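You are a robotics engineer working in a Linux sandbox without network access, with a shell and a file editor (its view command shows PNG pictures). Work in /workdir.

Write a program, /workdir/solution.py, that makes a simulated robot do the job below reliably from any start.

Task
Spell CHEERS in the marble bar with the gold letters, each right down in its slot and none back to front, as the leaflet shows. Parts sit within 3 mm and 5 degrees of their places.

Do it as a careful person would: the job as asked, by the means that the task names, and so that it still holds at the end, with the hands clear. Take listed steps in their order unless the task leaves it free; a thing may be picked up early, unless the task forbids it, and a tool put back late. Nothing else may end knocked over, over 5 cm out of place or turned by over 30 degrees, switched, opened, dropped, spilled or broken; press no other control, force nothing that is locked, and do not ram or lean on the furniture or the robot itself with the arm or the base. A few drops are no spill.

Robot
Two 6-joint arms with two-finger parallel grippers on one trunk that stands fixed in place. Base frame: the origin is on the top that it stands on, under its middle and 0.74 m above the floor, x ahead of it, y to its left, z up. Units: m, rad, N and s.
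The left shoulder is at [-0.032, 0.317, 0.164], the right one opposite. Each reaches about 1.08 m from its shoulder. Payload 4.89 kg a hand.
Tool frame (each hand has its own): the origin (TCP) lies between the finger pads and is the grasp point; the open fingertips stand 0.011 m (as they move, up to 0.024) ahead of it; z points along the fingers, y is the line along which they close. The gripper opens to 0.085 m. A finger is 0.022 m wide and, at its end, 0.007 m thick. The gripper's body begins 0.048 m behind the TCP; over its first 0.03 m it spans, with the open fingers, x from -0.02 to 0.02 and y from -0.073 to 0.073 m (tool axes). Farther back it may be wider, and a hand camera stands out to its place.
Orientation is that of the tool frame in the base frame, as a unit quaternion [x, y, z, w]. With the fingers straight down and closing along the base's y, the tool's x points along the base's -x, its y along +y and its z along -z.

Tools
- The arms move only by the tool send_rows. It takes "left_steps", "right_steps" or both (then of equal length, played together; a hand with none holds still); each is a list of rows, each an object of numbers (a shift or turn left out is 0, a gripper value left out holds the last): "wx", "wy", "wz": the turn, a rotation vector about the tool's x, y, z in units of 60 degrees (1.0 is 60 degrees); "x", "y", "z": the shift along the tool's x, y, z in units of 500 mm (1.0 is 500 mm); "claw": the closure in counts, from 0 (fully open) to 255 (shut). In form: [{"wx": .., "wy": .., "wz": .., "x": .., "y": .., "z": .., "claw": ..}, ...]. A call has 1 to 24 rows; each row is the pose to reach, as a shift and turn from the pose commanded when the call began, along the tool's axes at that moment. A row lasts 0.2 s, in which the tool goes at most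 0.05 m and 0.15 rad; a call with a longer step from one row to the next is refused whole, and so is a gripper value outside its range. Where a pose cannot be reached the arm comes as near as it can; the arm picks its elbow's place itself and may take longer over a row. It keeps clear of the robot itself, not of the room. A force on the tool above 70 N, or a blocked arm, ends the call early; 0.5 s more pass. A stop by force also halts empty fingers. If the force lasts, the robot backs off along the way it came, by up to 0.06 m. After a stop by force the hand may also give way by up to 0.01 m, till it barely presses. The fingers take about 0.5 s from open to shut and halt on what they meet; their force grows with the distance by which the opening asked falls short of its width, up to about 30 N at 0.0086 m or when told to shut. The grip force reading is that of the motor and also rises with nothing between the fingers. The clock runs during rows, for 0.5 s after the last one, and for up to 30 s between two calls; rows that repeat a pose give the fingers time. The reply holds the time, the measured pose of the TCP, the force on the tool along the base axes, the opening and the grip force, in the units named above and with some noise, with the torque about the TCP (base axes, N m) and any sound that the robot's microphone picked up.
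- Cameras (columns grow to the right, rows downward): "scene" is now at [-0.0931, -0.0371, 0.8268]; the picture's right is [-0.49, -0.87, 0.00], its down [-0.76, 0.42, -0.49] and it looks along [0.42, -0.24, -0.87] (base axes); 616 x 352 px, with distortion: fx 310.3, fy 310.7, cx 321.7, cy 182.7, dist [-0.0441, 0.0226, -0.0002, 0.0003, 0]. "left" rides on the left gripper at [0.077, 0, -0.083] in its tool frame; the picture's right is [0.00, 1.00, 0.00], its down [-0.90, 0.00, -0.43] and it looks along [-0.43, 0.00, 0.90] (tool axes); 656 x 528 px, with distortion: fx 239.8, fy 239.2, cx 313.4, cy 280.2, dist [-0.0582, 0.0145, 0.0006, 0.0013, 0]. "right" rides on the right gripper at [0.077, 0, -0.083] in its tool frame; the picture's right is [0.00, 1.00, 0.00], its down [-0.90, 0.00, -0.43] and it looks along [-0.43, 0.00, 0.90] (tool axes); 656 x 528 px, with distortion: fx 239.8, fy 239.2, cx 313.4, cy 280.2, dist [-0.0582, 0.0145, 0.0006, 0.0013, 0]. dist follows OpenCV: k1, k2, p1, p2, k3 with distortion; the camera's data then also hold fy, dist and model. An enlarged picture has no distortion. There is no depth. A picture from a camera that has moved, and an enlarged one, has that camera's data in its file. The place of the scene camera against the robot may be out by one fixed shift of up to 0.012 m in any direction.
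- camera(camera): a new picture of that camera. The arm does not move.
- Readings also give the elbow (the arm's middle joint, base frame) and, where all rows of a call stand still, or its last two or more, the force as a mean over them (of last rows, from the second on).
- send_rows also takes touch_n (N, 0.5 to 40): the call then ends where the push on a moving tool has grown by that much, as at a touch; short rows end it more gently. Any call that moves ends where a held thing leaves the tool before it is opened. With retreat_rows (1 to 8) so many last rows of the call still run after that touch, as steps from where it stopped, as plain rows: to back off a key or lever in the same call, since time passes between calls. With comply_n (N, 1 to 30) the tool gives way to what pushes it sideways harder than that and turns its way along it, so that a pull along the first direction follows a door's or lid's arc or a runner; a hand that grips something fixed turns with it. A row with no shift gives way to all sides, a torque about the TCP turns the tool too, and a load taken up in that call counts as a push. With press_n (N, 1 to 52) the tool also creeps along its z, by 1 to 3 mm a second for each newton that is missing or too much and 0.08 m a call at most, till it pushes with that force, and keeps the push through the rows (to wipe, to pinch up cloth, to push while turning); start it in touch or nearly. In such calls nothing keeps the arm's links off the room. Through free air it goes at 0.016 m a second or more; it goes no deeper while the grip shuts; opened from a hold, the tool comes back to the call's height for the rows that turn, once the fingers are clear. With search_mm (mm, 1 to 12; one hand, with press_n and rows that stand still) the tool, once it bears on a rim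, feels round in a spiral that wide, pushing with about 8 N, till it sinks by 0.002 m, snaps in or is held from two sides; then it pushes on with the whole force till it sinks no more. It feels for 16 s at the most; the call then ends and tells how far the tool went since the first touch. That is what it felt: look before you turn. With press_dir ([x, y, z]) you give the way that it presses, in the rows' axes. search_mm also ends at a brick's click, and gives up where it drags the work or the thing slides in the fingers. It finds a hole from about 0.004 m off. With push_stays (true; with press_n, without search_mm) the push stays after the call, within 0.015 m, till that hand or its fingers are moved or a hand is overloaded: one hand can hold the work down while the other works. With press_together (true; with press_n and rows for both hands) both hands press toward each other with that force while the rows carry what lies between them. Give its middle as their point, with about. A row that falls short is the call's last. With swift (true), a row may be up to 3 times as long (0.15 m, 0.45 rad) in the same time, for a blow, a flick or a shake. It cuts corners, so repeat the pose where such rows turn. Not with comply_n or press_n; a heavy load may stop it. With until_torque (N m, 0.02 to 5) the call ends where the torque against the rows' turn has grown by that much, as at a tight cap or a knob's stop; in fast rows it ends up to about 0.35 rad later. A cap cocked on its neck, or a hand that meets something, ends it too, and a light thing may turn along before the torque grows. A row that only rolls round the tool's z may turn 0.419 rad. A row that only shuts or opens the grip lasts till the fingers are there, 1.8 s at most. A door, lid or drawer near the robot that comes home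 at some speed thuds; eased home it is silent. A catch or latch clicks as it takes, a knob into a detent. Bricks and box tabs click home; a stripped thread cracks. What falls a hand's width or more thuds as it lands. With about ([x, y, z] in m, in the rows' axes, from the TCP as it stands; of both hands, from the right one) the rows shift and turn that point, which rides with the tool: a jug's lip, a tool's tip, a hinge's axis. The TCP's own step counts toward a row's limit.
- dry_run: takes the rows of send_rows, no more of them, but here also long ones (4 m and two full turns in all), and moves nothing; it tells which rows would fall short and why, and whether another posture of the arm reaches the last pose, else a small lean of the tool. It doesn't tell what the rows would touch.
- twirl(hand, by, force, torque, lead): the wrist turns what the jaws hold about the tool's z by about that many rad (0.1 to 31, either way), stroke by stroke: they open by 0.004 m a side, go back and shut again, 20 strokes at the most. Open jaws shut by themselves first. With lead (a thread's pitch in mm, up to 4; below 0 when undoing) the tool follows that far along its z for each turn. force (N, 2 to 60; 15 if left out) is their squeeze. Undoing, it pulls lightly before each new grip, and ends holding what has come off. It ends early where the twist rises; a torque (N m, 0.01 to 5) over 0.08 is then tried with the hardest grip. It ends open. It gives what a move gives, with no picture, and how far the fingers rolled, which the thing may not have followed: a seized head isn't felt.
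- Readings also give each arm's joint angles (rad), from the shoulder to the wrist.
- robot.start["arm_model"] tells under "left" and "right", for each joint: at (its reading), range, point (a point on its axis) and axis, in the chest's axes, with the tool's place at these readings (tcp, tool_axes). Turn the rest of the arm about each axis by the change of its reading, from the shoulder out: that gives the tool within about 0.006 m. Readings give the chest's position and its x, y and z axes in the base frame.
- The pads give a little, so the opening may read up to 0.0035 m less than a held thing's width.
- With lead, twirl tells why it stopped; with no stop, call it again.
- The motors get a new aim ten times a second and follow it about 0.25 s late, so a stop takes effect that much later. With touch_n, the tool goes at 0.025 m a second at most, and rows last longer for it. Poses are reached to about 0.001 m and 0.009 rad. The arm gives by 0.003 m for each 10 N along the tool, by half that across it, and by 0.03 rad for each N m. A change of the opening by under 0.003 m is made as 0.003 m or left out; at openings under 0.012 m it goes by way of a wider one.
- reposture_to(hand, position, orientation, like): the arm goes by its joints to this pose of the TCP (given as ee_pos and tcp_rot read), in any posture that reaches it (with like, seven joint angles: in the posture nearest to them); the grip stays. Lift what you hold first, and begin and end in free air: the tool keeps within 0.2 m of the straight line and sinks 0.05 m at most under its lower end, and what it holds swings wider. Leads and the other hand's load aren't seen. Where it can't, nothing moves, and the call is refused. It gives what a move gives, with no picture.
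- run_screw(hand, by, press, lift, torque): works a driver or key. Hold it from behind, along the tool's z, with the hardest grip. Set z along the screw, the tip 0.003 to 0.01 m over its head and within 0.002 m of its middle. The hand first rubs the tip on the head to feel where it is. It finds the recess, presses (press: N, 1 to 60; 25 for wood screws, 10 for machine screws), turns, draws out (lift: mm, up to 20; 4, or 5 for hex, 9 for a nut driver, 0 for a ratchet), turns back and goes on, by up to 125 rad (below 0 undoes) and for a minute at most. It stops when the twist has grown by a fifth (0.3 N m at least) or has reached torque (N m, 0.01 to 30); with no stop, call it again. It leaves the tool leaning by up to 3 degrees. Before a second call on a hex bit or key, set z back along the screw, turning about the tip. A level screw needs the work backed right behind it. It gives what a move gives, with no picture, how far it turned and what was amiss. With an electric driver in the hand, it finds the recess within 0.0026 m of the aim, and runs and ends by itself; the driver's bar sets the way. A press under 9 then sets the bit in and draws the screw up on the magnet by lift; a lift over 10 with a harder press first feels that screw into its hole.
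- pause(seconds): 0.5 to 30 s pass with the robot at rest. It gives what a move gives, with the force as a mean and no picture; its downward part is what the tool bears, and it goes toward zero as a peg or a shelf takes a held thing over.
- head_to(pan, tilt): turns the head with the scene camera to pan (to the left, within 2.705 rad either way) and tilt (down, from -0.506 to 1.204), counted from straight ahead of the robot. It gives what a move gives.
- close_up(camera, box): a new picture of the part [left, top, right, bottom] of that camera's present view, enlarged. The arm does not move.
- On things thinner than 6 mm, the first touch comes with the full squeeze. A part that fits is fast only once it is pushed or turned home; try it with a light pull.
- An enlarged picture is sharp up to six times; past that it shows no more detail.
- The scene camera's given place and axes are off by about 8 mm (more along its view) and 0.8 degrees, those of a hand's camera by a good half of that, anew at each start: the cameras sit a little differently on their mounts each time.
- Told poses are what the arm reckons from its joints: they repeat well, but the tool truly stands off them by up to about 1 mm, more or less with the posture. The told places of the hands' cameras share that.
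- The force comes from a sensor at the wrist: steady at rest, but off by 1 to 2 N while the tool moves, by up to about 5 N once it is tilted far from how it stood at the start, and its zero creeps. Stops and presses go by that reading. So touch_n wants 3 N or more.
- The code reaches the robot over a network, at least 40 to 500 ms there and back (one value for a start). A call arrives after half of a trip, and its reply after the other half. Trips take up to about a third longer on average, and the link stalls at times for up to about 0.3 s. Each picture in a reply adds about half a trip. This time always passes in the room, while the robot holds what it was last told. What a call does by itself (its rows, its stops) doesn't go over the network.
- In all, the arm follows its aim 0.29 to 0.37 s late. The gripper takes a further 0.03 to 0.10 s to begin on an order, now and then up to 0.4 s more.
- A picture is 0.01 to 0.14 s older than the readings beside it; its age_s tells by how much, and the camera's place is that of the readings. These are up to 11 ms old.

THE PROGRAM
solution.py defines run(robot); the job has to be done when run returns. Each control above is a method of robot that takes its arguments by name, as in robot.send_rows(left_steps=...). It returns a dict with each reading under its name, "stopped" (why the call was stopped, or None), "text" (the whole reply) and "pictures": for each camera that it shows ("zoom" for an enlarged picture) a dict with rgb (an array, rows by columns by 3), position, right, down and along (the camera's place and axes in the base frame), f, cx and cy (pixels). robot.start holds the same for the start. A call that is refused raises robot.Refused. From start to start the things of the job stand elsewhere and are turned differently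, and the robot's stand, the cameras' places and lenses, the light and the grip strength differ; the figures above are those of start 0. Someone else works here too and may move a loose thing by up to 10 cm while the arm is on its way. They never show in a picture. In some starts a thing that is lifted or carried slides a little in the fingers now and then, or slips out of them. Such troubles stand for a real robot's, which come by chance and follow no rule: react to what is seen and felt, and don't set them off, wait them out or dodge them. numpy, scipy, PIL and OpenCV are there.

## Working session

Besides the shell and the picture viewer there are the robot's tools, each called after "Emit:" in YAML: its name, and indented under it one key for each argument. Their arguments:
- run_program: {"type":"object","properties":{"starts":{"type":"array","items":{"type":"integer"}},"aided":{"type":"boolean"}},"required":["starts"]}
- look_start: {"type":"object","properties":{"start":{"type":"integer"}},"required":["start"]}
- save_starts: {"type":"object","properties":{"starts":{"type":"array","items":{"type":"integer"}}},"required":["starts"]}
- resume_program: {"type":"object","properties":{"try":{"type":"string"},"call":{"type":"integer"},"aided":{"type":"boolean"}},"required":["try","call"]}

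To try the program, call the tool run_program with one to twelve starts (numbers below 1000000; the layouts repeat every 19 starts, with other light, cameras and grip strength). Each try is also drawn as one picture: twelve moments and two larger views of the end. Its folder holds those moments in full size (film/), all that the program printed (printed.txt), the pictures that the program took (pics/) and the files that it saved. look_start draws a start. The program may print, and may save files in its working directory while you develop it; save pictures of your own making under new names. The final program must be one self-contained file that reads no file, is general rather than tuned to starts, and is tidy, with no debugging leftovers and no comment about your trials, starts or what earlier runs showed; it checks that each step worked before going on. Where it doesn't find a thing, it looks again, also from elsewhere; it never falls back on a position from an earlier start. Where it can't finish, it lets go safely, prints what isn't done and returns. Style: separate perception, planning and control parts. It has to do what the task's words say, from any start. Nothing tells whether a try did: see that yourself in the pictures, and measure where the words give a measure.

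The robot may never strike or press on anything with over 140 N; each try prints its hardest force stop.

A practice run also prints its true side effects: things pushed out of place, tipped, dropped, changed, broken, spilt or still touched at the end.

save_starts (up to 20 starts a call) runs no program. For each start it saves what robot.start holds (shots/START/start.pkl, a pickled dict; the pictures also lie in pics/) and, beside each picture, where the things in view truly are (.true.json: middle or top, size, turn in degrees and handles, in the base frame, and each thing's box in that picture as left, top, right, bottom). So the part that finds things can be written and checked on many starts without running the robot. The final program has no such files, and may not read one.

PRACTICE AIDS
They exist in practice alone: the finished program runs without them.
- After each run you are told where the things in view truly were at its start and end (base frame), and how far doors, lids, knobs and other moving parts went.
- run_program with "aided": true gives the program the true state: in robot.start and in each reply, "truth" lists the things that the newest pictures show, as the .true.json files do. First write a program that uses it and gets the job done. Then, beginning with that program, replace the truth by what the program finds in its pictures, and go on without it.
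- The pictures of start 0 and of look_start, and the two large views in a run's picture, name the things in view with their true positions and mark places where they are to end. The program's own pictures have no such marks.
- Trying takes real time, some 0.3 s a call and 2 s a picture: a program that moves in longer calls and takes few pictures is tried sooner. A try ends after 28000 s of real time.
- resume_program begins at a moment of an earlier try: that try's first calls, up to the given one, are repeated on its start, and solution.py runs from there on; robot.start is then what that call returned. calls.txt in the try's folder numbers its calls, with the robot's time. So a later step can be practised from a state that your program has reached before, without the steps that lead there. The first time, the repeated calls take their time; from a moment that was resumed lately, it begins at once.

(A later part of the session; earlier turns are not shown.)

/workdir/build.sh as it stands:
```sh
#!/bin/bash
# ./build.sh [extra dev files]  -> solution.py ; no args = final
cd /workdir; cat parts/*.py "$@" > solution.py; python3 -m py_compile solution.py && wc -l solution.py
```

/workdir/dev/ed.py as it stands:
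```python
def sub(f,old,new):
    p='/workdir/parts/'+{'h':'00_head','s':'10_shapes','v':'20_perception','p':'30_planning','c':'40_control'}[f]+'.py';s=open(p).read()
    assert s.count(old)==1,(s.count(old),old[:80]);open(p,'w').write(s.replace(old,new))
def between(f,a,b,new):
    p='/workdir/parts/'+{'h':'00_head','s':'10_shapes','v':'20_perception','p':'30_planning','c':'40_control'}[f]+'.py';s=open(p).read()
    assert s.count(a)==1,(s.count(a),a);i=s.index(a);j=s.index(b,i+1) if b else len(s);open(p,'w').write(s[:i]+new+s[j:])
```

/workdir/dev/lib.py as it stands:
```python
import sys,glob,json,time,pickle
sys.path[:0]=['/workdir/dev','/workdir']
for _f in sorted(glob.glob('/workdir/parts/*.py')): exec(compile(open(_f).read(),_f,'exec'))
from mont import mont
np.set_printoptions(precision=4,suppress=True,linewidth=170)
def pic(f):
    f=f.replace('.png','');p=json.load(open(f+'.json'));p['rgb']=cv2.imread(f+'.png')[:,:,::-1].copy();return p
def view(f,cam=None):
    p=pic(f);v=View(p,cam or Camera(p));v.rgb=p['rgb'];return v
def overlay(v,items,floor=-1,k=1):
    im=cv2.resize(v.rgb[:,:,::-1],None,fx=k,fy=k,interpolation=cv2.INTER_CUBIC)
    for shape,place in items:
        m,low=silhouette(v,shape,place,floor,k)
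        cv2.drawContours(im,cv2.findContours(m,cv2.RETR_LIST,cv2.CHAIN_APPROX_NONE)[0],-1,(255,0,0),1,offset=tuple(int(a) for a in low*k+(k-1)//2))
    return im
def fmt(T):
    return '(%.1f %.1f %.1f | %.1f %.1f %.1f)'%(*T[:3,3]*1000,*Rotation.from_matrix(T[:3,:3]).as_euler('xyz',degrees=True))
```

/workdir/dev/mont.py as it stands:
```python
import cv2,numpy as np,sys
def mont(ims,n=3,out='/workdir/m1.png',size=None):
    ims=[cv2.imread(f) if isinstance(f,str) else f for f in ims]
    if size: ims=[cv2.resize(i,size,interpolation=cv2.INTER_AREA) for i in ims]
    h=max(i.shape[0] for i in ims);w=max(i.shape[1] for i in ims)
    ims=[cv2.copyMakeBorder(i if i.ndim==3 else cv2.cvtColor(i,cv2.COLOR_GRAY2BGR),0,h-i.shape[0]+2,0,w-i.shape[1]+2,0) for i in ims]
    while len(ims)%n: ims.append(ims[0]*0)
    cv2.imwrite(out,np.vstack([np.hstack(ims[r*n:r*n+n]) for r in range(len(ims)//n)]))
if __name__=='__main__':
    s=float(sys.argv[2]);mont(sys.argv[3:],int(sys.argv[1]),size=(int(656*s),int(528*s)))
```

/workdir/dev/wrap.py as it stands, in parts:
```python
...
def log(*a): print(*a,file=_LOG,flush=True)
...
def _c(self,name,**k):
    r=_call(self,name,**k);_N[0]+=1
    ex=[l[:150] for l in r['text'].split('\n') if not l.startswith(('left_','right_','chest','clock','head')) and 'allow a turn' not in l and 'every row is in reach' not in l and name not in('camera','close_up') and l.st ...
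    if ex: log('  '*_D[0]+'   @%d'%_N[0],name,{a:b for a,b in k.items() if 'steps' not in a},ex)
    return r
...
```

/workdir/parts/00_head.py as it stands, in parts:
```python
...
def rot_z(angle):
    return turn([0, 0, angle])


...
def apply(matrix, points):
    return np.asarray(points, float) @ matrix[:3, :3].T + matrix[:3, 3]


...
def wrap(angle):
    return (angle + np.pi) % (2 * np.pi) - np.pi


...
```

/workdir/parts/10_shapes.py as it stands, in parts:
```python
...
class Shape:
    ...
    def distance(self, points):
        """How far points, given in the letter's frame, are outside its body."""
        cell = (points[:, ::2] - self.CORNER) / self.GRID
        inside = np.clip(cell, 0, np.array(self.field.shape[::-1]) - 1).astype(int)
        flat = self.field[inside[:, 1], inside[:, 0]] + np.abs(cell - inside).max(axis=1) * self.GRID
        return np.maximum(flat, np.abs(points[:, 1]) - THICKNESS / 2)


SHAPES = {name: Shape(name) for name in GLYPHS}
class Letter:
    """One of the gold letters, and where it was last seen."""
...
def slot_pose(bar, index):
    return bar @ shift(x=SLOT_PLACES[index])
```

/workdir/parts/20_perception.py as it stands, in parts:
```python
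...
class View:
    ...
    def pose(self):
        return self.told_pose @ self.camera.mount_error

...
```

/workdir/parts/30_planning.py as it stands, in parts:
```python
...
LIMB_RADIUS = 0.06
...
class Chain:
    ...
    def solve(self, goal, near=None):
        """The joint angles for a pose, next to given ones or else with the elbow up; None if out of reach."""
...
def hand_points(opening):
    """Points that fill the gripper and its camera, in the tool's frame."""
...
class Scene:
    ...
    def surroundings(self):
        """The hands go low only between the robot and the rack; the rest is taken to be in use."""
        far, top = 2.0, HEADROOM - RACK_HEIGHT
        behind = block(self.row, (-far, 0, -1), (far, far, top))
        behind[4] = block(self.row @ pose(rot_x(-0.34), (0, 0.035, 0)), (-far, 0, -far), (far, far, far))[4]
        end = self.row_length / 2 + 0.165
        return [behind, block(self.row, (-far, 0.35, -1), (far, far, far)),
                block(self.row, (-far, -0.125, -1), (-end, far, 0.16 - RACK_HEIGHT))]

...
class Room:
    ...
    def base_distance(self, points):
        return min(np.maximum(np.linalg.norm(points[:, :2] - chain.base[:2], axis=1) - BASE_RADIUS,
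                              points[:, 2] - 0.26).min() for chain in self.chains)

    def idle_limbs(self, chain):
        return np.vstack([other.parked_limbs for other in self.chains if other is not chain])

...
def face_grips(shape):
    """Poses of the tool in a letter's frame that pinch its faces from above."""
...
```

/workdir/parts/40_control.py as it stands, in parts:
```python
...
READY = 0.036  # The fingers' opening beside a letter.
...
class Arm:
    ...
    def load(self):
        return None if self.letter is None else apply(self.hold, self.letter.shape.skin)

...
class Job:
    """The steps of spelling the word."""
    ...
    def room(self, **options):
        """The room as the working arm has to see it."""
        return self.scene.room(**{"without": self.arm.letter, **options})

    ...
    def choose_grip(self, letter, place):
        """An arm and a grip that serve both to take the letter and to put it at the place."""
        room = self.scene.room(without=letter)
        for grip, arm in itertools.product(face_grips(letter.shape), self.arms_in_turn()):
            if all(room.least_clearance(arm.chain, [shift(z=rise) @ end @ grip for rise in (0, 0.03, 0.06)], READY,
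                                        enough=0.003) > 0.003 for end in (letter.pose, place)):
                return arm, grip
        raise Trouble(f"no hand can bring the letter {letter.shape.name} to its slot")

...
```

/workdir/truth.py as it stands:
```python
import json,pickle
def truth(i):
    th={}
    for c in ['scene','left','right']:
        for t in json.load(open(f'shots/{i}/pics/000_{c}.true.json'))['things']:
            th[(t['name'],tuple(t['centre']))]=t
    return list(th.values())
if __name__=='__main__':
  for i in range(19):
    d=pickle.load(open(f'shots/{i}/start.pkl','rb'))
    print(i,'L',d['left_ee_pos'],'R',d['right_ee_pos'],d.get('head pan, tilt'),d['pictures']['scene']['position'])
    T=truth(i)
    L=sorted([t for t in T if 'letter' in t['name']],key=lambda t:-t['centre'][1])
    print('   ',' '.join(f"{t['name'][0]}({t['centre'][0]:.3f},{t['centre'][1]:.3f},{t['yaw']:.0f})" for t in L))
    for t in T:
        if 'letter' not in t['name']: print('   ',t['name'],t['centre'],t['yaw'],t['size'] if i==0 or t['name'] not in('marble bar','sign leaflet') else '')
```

```bash
cd /workdir && sed -n 28,38p runs/012_start16/calls.txt | cut -c1-600; cat dev/t3.py | head -50
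```

```text
28 51.5 s send_rows
29 53.4 s send_rows
30 55.3 s send_rows
31 61.2 s send_rows
32 67.1 s send_rows
33 69.1 s send_rows
34 72.0 s send_rows
35 72.6 s dry_run
36 77.3 s send_rows
37 77.7 s camera
38 78.4 s dry_run
exec(open('/workdir/dev/lib.py').read())
st=pickle.load(open('/workdir/shots/12/start.pkl','rb'))
class R: start=st
j=Job(R());sc=j.scene
for a in j.arms:
    for az in (0,PARKED[a.side]): print(a.side,az,fmt(a.chain.forward(a.chain.facing(az))[0]))
    print(a.chain.solve(a.tool),a.joints)
    t=time.time();w=next(routes(sc.room(),a.chain,at_height(a.tool,.33),a.chain.solve(at_height(a.tool,.33)),a.chain.forward(a.chain.facing(PARKED[a.side]))[0],.085));print(len(w),time.time()-t)
import truth as tr
for i in range(19):
    T=tr.truth(i);b=[t for t in T if 'marble' in t['name']]
    if not b: continue
    b=b[0];y0=-.074 if i in(4,12) else -.024
    sc.bar=pose(rot_z(np.radians(b['yaw'])),(*b['centre'][:2],.028));sc.row=pose(rot_z(-np.pi/2),(.29,y0-3.5*.076,.024));sc.row_length=.584
    out=[fmt(sc.bar)]
    for k in range(4):
        if bar_lies_well(sc): break
        room=sc.room(with_bar=False)
        for arm,(grip,poses) in itertools.product(j.arms,bar_drags(sc)):
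            path=[poses[0]@shift(z=.06)@grip]+[p@grip for p in poses]
            c=room.least_clearance(arm.chain,path,.0335,enough=.003)
            if c>.003: break
        else: out.append('NONE');break
        outline=box_points((-.205,-.035,-.01),(.205,.035,-.01),.01);pts=np.vstack([apply(p,outline) for p in poses]);rk=Room([sc.rack_block()],sc.bases)
        sc.bar=poses[-1];out.append('%s x%.2f %.3f r%.3f b%.3f %s'%(arm.side[0],grip[0,3],c,rk.distance(pts),rk.base_distance(pts)+.015,fmt(sc.bar)))
    print(i,*out)
```

```bash
cd /workdir && cat > dev/sc.py <<'EOF'
exec(open('/workdir/dev/lib.py').read())
st=pickle.load(open('/workdir/shots/12/start.pkl','rb'))
class R: start=st
j=Job(R());sc=j.scene
def setup(y0=-.024,bar=(.1487,-.0868,-89.2)):
    sc.bar=pose(rot_z(np.radians(bar[2])),(*bar[:2],.028));sc.row=pose(rot_z(-np.pi/2),(.29,y0-3.5*.076,.024));sc.row_length=.592
    sc.letters=[Letter(SHAPES[n],pose(rot_z(np.pi/2 if k in(1,4) else -np.pi/2),(.29,y0-.076*k,.024))) for k,n in enumerate('ESRTEOCH')];sc.spelt=[]
def why(room,chain,tool,opening,load=None,joints=None):
    joints=chain.solve(tool,joints)
    if joints is None: return 'noIK'
    points=hand_points(round(opening,3));points=apply(tool,points if load is None else np.vstack([points,load]))
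    limbs,idle=chain.limbs(joints),room.idle_limbs(chain)
    d=[room.distance(l[None])-LIMB_RADIUS for l in limbs]
    return 'base %.3f idle %.3f self %.3f pts %.3f limbs %.3f@%d low %.3f'%(room.base_distance(points),cdist(limbs,idle).min()-2*LIMB_RADIUS-.01,cdist(points[::3],np.vstack([limbs[:10],idle])).min()-LIMB_RADIUS-.01,room.distance(points),min(d),np.argmin(d),limbs[13:,2].min()-LIMB_RADIUS)
EOF
cat > dev/t8.py <<'EOF'
exec(open('/workdir/dev/sc.py').read())
for bar in ((.1487,-.0868,-89.2),(.1607,-.0893,-86.3)):
  setup(bar=bar)
  for li,ix in((6,0),(7,1)):
    L=sc.letters[li];room=sc.room(without=L)
    for g in face_grips(L.shape)[:2]:
      for a in j.arms:
        for end in (L.pose,slot_pose(sc.bar,ix)):
            print(L.shape.name,a.side,fmt(end@g),why(room,a.chain,end@g,READY))
EOF
python3 dev/t8.py
```

```text
C left (290.0 -468.0 80.0 | -180.0 0.0 -90.0) noIK
C left (146.2 90.2 84.0 | 180.0 0.0 -89.2) base 0.189 idle 0.417 self 0.188 pts 0.027 limbs 0.065@32 low 0.194
C right (290.0 -468.0 80.0 | -180.0 0.0 -90.0) base 0.070 idle 0.283 self 0.063 pts 0.005 limbs 0.048@32 low 0.190
C right (146.2 90.2 84.0 | 180.0 0.0 -89.2) base 0.189 idle 0.082 self 0.065 pts 0.027 limbs 0.065@32 low 0.194
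C left (290.0 -468.0 80.0 | 180.0 0.0 90.0) noIK
C left (146.2 90.2 84.0 | 180.0 0.0 90.8) base 0.147 idle 0.417 self 0.154 pts 0.005 limbs 0.065@32 low 0.194
C right (290.0 -468.0 80.0 | 180.0 0.0 90.0) base 0.070 idle 0.283 self 0.042 pts 0.005 limbs 0.048@32 low 0.190
C right (146.2 90.2 84.0 | 180.0 0.0 90.8) base 0.147 idle 0.082 self 0.029 pts 0.005 limbs 0.065@32 low 0.194
H left (290.0 -544.0 80.0 | -180.0 0.0 -90.0) noIK
H left (147.2 24.2 84.0 | 180.0 0.0 -89.2) base 0.254 idle 0.360 self 0.256 pts 0.034 limbs 0.106@24 low 0.194
H right (290.0 -544.0 80.0 | -180.0 0.0 -90.0) base 0.098 idle 0.327 self 0.098 pts 0.005 limbs 0.046@2 low 0.190
H right (147.2 24.2 84.0 | 180.0 0.0 -89.2) base 0.254 idle 0.138 self 0.125 pts 0.034 limbs 0.115@32 low 0.194
H left (290.0 -544.0 80.0 | 180.0 0.0 90.0) noIK
H left (147.2 24.2 84.0 | 180.0 0.0 90.8) base 0.211 idle 0.360 self 0.219 pts 0.034 limbs 0.106@24 low 0.194
H right (290.0 -544.0 80.0 | 180.0 0.0 90.0) base 0.098 idle 0.327 self 0.061 pts 0.005 limbs 0.046@2 low 0.190
H right (147.2 24.2 84.0 | 180.0 0.0 90.8) base 0.211 idle 0.138 self 0.085 pts 0.034 limbs 0.115@32 low 0.194
C left (290.0 -468.0 80.0 | -180.0 0.0 -90.0) noIK
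C left (149.3 87.3 84.0 | -180.0 0.0 -86.3) base 0.193 idle 0.415 self 0.192 pts 0.029 limbs 0.067@32 low 0.194
C right (290.0 -468.0 80.0 | -180.0 0.0 -90.0) base 0.070 idle 0.283 self 0.063 pts 0.005 limbs 0.048@32 low 0.190
C right (149.3 87.3 84.0 | -180.0 0.0 -86.3) base 0.193 idle 0.085 self 0.068 pts 0.029 limbs 0.067@32 low 0.194
C left (290.0 -468.0 80.0 | 180.0 0.0 90.0) noIK
C left (149.3 87.3 84.0 | 180.0 0.0 93.7) base 0.150 idle 0.415 self 0.156 pts 0.005 limbs 0.067@32 low 0.194
C right (290.0 -468.0 80.0 | 180.0 0.0 90.0) base 0.070 idle 0.283 self 0.042 pts 0.005 limbs 0.048@32 low 0.190
C right (149.3 87.3 84.0 | 180.0 0.0 93.7) base 0.150 idle 0.085 self 0.031 pts 0.005 limbs 0.067@32 low 0.194
H left (290.0 -544.0 80.0 | -180.0 0.0 -90.0) noIK
H left (153.5 21.5 84.0 | -180.0 0.0 -86.3) base 0.258 idle 0.358 self 0.260 pts 0.034 limbs 0.106@24 low 0.194
H right (290.0 -544.0 80.0 | -180.0 0.0 -90.0) base 0.098 idle 0.327 self 0.098 pts 0.005 limbs 0.046@2 low 0.190
H right (153.5 21.5 84.0 | -180.0 0.0 -86.3) base 0.258 idle 0.143 self 0.130 pts 0.034 limbs 0.117@32 low 0.194
H left (290.0 -544.0 80.0 | 180.0 0.0 90.0) noIK
H left (153.5 21.5 84.0 | 180.0 0.0 93.7) base 0.215 idle 0.358 self 0.222 pts 0.034 limbs 0.106@24 low 0.194
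H right (290.0 -544.0 80.0 | 180.0 0.0 90.0) base 0.098 idle 0.327 self 0.061 pts 0.005 limbs 0.046@2 low 0.190
H right (153.5 21.5 84.0 | 180.0 0.0 93.7) base 0.215 idle 0.143 self 0.089 pts 0.034 limbs 0.117@32 low 0.194
```

```bash
cd /workdir && python3 - <<'EOF'
exec(open('dev/ed.py').read())
sub('p',"(0, 0.035, 0)), (-far, 0, -far)","(0, 0.04, 0)), (-far, 0, -far)")
sub('c',"""                                        enough=0.003) > 0.003 for end in (letter.pose, place)):""","""                                        enough=0.002) > 0.002 for end in (letter.pose, place)):""")
s=open('dev/wrap.py').read()
s=s.replace("""    if ex: log(""","""    ex=[l for l in ex if not l.startswith('stops so far')]
    for sd in('left','right'):
        if sd+'_steps' in k and name=='send_rows' and (ex or np.linalg.norm(r[sd+'_wrist_force'])>5): ex.append('F %s T %s w %s at %s'%(r[sd+'_wrist_force'],r[sd+'_ft_torque'],r[sd+'_gripper_width'],r[sd+'_ee_pos']))
    if ex: log(""")
open('dev/wrap.py','w').write(s)
EOF
./build.sh dev/wrap.py
```

```text
1395 solution.py
```

Emit:
run_program:
  starts: [6,0,16,13,4,9]
  aided: true

```text
start 6: the program ran to its end; ended at 398 s after 281 calls; force stops 0; side effects: none; picture: runs/013_start6/film.png
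truly, at the start (base frame, m): marble bar middle [0.177, -0.266, 0.014], turned -92.0 degrees; c-shaped letter middle [0.29, -0.48, 0.054], turned -90.0 degrees; h-shaped letter middle [0.29, -0.556, 0.055], turned -90.0 degrees; e-shaped letter middle [0.29, -0.024, 0.055], turned -90.0 degrees; e-shaped letter middle [0.29, -0.328, 0.055], turned 90.0 degrees; r-shaped letter middle [0.29, -0.176, 0.055], turned -90.0 degrees; s-shaped letter middle [0.29, -0.1, 0.054], turned 90.0 degrees; sign leaflet middle [0.526, -0.33, 0.133], turned -106.0 degrees; t-shaped letter middle [0.29, -0.252, 0.055], turned -90.0 degrees
truly, at the end (base frame, m): marble bar middle [0.16, -0.087, 0.014], turned -86.0 degrees; c-shaped letter middle [0.149, 0.077, 0.058], turned -86.0 degrees; h-shaped letter middle [0.153, 0.011, 0.059], turned -86.0 degrees; e-shaped letter middle [0.157, -0.055, 0.059], turned -86.0 degrees; e-shaped letter middle [0.162, -0.12, 0.059], turned -86.0 degrees; r-shaped letter middle [0.166, -0.186, 0.059], turned -86.0 degrees; s-shaped letter middle [0.17, -0.252, 0.058], turned -86.0 degrees; flute leaflet middle [0.539, 0.47, 0.133], turned -90.0 degrees; flute bowl middle [0.24, 0.202, 0.076], turned -90.0 degrees

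start 0: the program ran to its end; ended at 426 s after 297 calls; force stops 0; side effects: none; picture: runs/013_start0/film.png
truly, at the start (base frame, m): marble bar middle [0.196, -0.313, 0.014], turned -91.0 degrees; c-shaped letter middle [0.29, -0.48, 0.054], turned -90.0 degrees; h-shaped letter middle [0.29, -0.556, 0.055], turned -90.0 degrees; e-shaped letter middle [0.29, -0.024, 0.055], turned -90.0 degrees; e-shaped letter middle [0.29, -0.328, 0.055], turned 90.0 degrees; r-shaped letter middle [0.29, -0.176, 0.055], turned -90.0 degrees; s-shaped letter middle [0.29, -0.1, 0.054], turned 90.0 degrees; t-shaped letter middle [0.29, -0.252, 0.055], turned -90.0 degrees; flute bowl middle [0.24, 0.202, 0.076], turned -90.0 degrees; flute bowl middle [0.285, 0.274, 0.076], turned -90.0 degrees; sign leaflet middle [0.457, -0.411, 0.133], turned -93.0 degrees
truly, at the end (base frame, m): marble bar middle [0.149, -0.088, 0.014], turned -89.0 degrees; c-shaped letter middle [0.147, 0.078, 0.058], turned -89.0 degrees; h-shaped letter middle [0.147, 0.012, 0.059], turned -89.0 degrees; e-shaped letter middle [0.148, -0.055, 0.059], turned -89.0 degrees; e-shaped letter middle [0.149, -0.12, 0.059], turned -89.0 degrees; r-shaped letter middle [0.15, -0.187, 0.059], turned -89.0 degrees; s-shaped letter middle [0.151, -0.252, 0.058], turned -89.0 degrees; flute leaflet middle [0.539, 0.47, 0.133], turned -90.0 degrees; flute bowl middle [0.285, 0.274, 0.076], turned -90.0 degrees; flute bowl middle [0.24, 0.202, 0.076], turned -90.0 degrees; flute bowl middle [0.195, 0.276, 0.076], turned -90.0 degrees

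start 16: the program ran to its end; ended at 388 s after 221 calls; force stops 1, the hardest at 70 N; side effects: none; picture: runs/013_start16/film.png
truly, at the start (base frame, m): marble bar middle [0.185, -0.313, 0.014], turned -89.0 degrees; c-shaped letter middle [0.29, -0.48, 0.054], turned -90.0 degrees; h-shaped letter middle [0.29, -0.556, 0.055], turned -90.0 degrees; e-shaped letter middle [0.29, -0.024, 0.055], turned -90.0 degrees; e-shaped letter middle [0.29, -0.328, 0.055], turned 90.0 degrees; r-shaped letter middle [0.29, -0.176, 0.055], turned -90.0 degrees; s-shaped letter middle [0.29, -0.1, 0.054], turned 90.0 degrees; t-shaped letter middle [0.29, -0.252, 0.055], turned -90.0 degrees; flute bowl middle [0.24, 0.202, 0.076], turned -90.0 degrees; flute bowl middle [0.285, 0.274, 0.076], turned -90.0 degrees
truly, at the end (base frame, m): marble bar middle [0.162, -0.087, 0.014], turned -85.0 degrees; c-shaped letter middle [0.148, 0.078, 0.058], turned -85.0 degrees; h-shaped letter middle [0.154, 0.012, 0.059], turned -85.0 degrees; e-shaped letter middle [0.159, -0.054, 0.059], turned -85.0 degrees; e-shaped letter middle [0.165, -0.119, 0.059], turned -85.0 degrees; r-shaped letter middle [0.239, -0.177, 0.049], turned -90.0 degrees; s-shaped letter middle [0.29, -0.1, 0.054], turned 90.0 degrees; t-shaped letter middle [0.29, -0.252, 0.055], turned -90.0 degrees; o-shaped letter middle [0.29, -0.404, 0.054], turned -90.0 degrees; flute leaflet middle [0.539, 0.47, 0.133], turned -90.0 degrees; flute bowl middle [0.24, 0.202, 0.076], turned -90.0 degrees; sign leaflet middle [0.584, -0.396, 0.133], turned -96.0 degrees
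Not done: the letter R slipped out of the fingers

start 13: the program ran to its end; ended at 428 s after 300 calls; force stops 0; side effects: none; picture: runs/013_start13/film.png
truly, at the start (base frame, m): marble bar middle [0.223, -0.279, 0.014], turned -89.0 degrees; c-shaped letter middle [0.29, -0.48, 0.054], turned -90.0 degrees; h-shaped letter middle [0.29, -0.556, 0.055], turned -90.0 degrees; e-shaped letter middle [0.29, -0.024, 0.055], turned -90.0 degrees; e-shaped letter middle [0.29, -0.328, 0.055], turned 90.0 degrees; r-shaped letter middle [0.29, -0.176, 0.055], turned -90.0 degrees; s-shaped letter middle [0.29, -0.1, 0.054], turned 90.0 degrees; o-shaped letter middle [0.29, -0.404, 0.054], turned -90.0 degrees; sign leaflet middle [0.569, -0.179, 0.133], turned -103.0 degrees; t-shaped letter middle [0.29, -0.252, 0.055], turned -90.0 degrees
truly, at the end (base frame, m): marble bar middle [0.149, -0.087, 0.014], turned -89.0 degrees; c-shaped letter middle [0.148, 0.078, 0.058], turned -89.0 degrees; h-shaped letter middle [0.148, 0.021, 0.072], turned -89.0 degrees; e-shaped letter middle [0.149, -0.054, 0.059], turned -89.0 degrees; e-shaped letter middle [0.149, -0.12, 0.059], turned -89.0 degrees; r-shaped letter middle [0.15, -0.186, 0.059], turned -89.0 degrees; s-shaped letter middle [0.151, -0.252, 0.058], turned -89.0 degrees; flute leaflet middle [0.539, 0.47, 0.133], turned -90.0 degrees; flute bowl middle [0.285, 0.274, 0.076], turned -90.0 degrees; flute bowl middle [0.24, 0.202, 0.076], turned -90.0 degrees; flute bowl middle [0.195, 0.276, 0.076], turned -90.0 degrees

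start 4: the program ran to its end; ended at 494 s after 331 calls; force stops 0; side effects: none; picture: runs/013_start4/film.png
truly, at the start (base frame, m): marble bar middle [0.2, -0.347, 0.014], turned -92.0 degrees; c-shaped letter middle [0.29, -0.53, 0.054], turned -90.0 degrees; h-shaped letter middle [0.29, -0.606, 0.055], turned -90.0 degrees; e-shaped letter middle [0.29, -0.074, 0.055], turned -90.0 degrees; e-shaped letter middle [0.29, -0.378, 0.055], turned 90.0 degrees; r-shaped letter middle [0.29, -0.226, 0.055], turned -90.0 degrees; s-shaped letter middle [0.29, -0.15, 0.054], turned 90.0 degrees; t-shaped letter middle [0.29, -0.302, 0.055], turned -90.0 degrees; flute bowl middle [0.24, 0.152, 0.076], turned -90.0 degrees; flute bowl middle [0.285, 0.224, 0.076], turned -90.0 degrees; sign leaflet middle [0.508, -0.461, 0.133], turned -97.0 degrees
truly, at the end (base frame, m): marble bar middle [0.149, -0.088, 0.014], turned -89.0 degrees; h-shaped letter middle [0.148, 0.012, 0.059], turned -89.0 degrees; e-shaped letter middle [0.149, -0.054, 0.059], turned -90.0 degrees; e-shaped letter middle [0.149, -0.121, 0.059], turned -89.0 degrees; r-shaped letter middle [0.15, -0.187, 0.059], turned -89.0 degrees; s-shaped letter middle [0.151, -0.253, 0.058], turned -89.0 degrees; flute leaflet middle [0.539, 0.42, 0.133], turned -90.0 degrees; flute bowl middle [0.24, 0.152, 0.076], turned -90.0 degrees

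start 9: the program ran to its end; ended at 422 s after 290 calls; force stops 0; side effects: none; picture: runs/013_start9/film.png
truly, at the start (base frame, m): marble bar middle [0.211, -0.251, 0.014], turned -85.0 degrees; c-shaped letter middle [0.29, -0.48, 0.054], turned -90.0 degrees; h-shaped letter middle [0.29, -0.556, 0.055], turned -90.0 degrees; e-shaped letter middle [0.29, -0.024, 0.055], turned -90.0 degrees; e-shaped letter middle [0.29, -0.328, 0.055], turned 90.0 degrees; r-shaped letter middle [0.29, -0.176, 0.055], turned -90.0 degrees; s-shaped letter middle [0.29, -0.1, 0.054], turned 90.0 degrees; t-shaped letter middle [0.29, -0.252, 0.055], turned -90.0 degrees; sign leaflet middle [0.536, -0.425, 0.133], turned -88.0 degrees; o-shaped letter middle [0.29, -0.404, 0.054], turned -90.0 degrees; flute bowl middle [0.24, 0.202, 0.076], turned -90.0 degrees
truly, at the end (base frame, m): marble bar middle [0.147, -0.087, 0.014], turned -89.0 degrees; c-shaped letter middle [0.144, 0.078, 0.058], turned -89.0 degrees; h-shaped letter middle [0.145, 0.012, 0.059], turned -89.0 degrees; e-shaped letter middle [0.146, -0.053, 0.059], turned -89.0 degrees; e-shaped letter middle [0.147, -0.119, 0.059], turned -89.0 degrees; r-shaped letter middle [0.148, -0.186, 0.059], turned -89.0 degrees; s-shaped letter middle [0.15, -0.252, 0.058], turned -89.0 degrees; flute leaflet middle [0.539, 0.47, 0.133], turned -90.0 degrees; flute bowl middle [0.285, 0.274, 0.076], turned -90.0 degrees; flute bowl middle [0.24, 0.202, 0.076], turned -90.0 degrees; flute bowl middle [0.195, 0.276, 0.076], turned -90.0 degrees
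```

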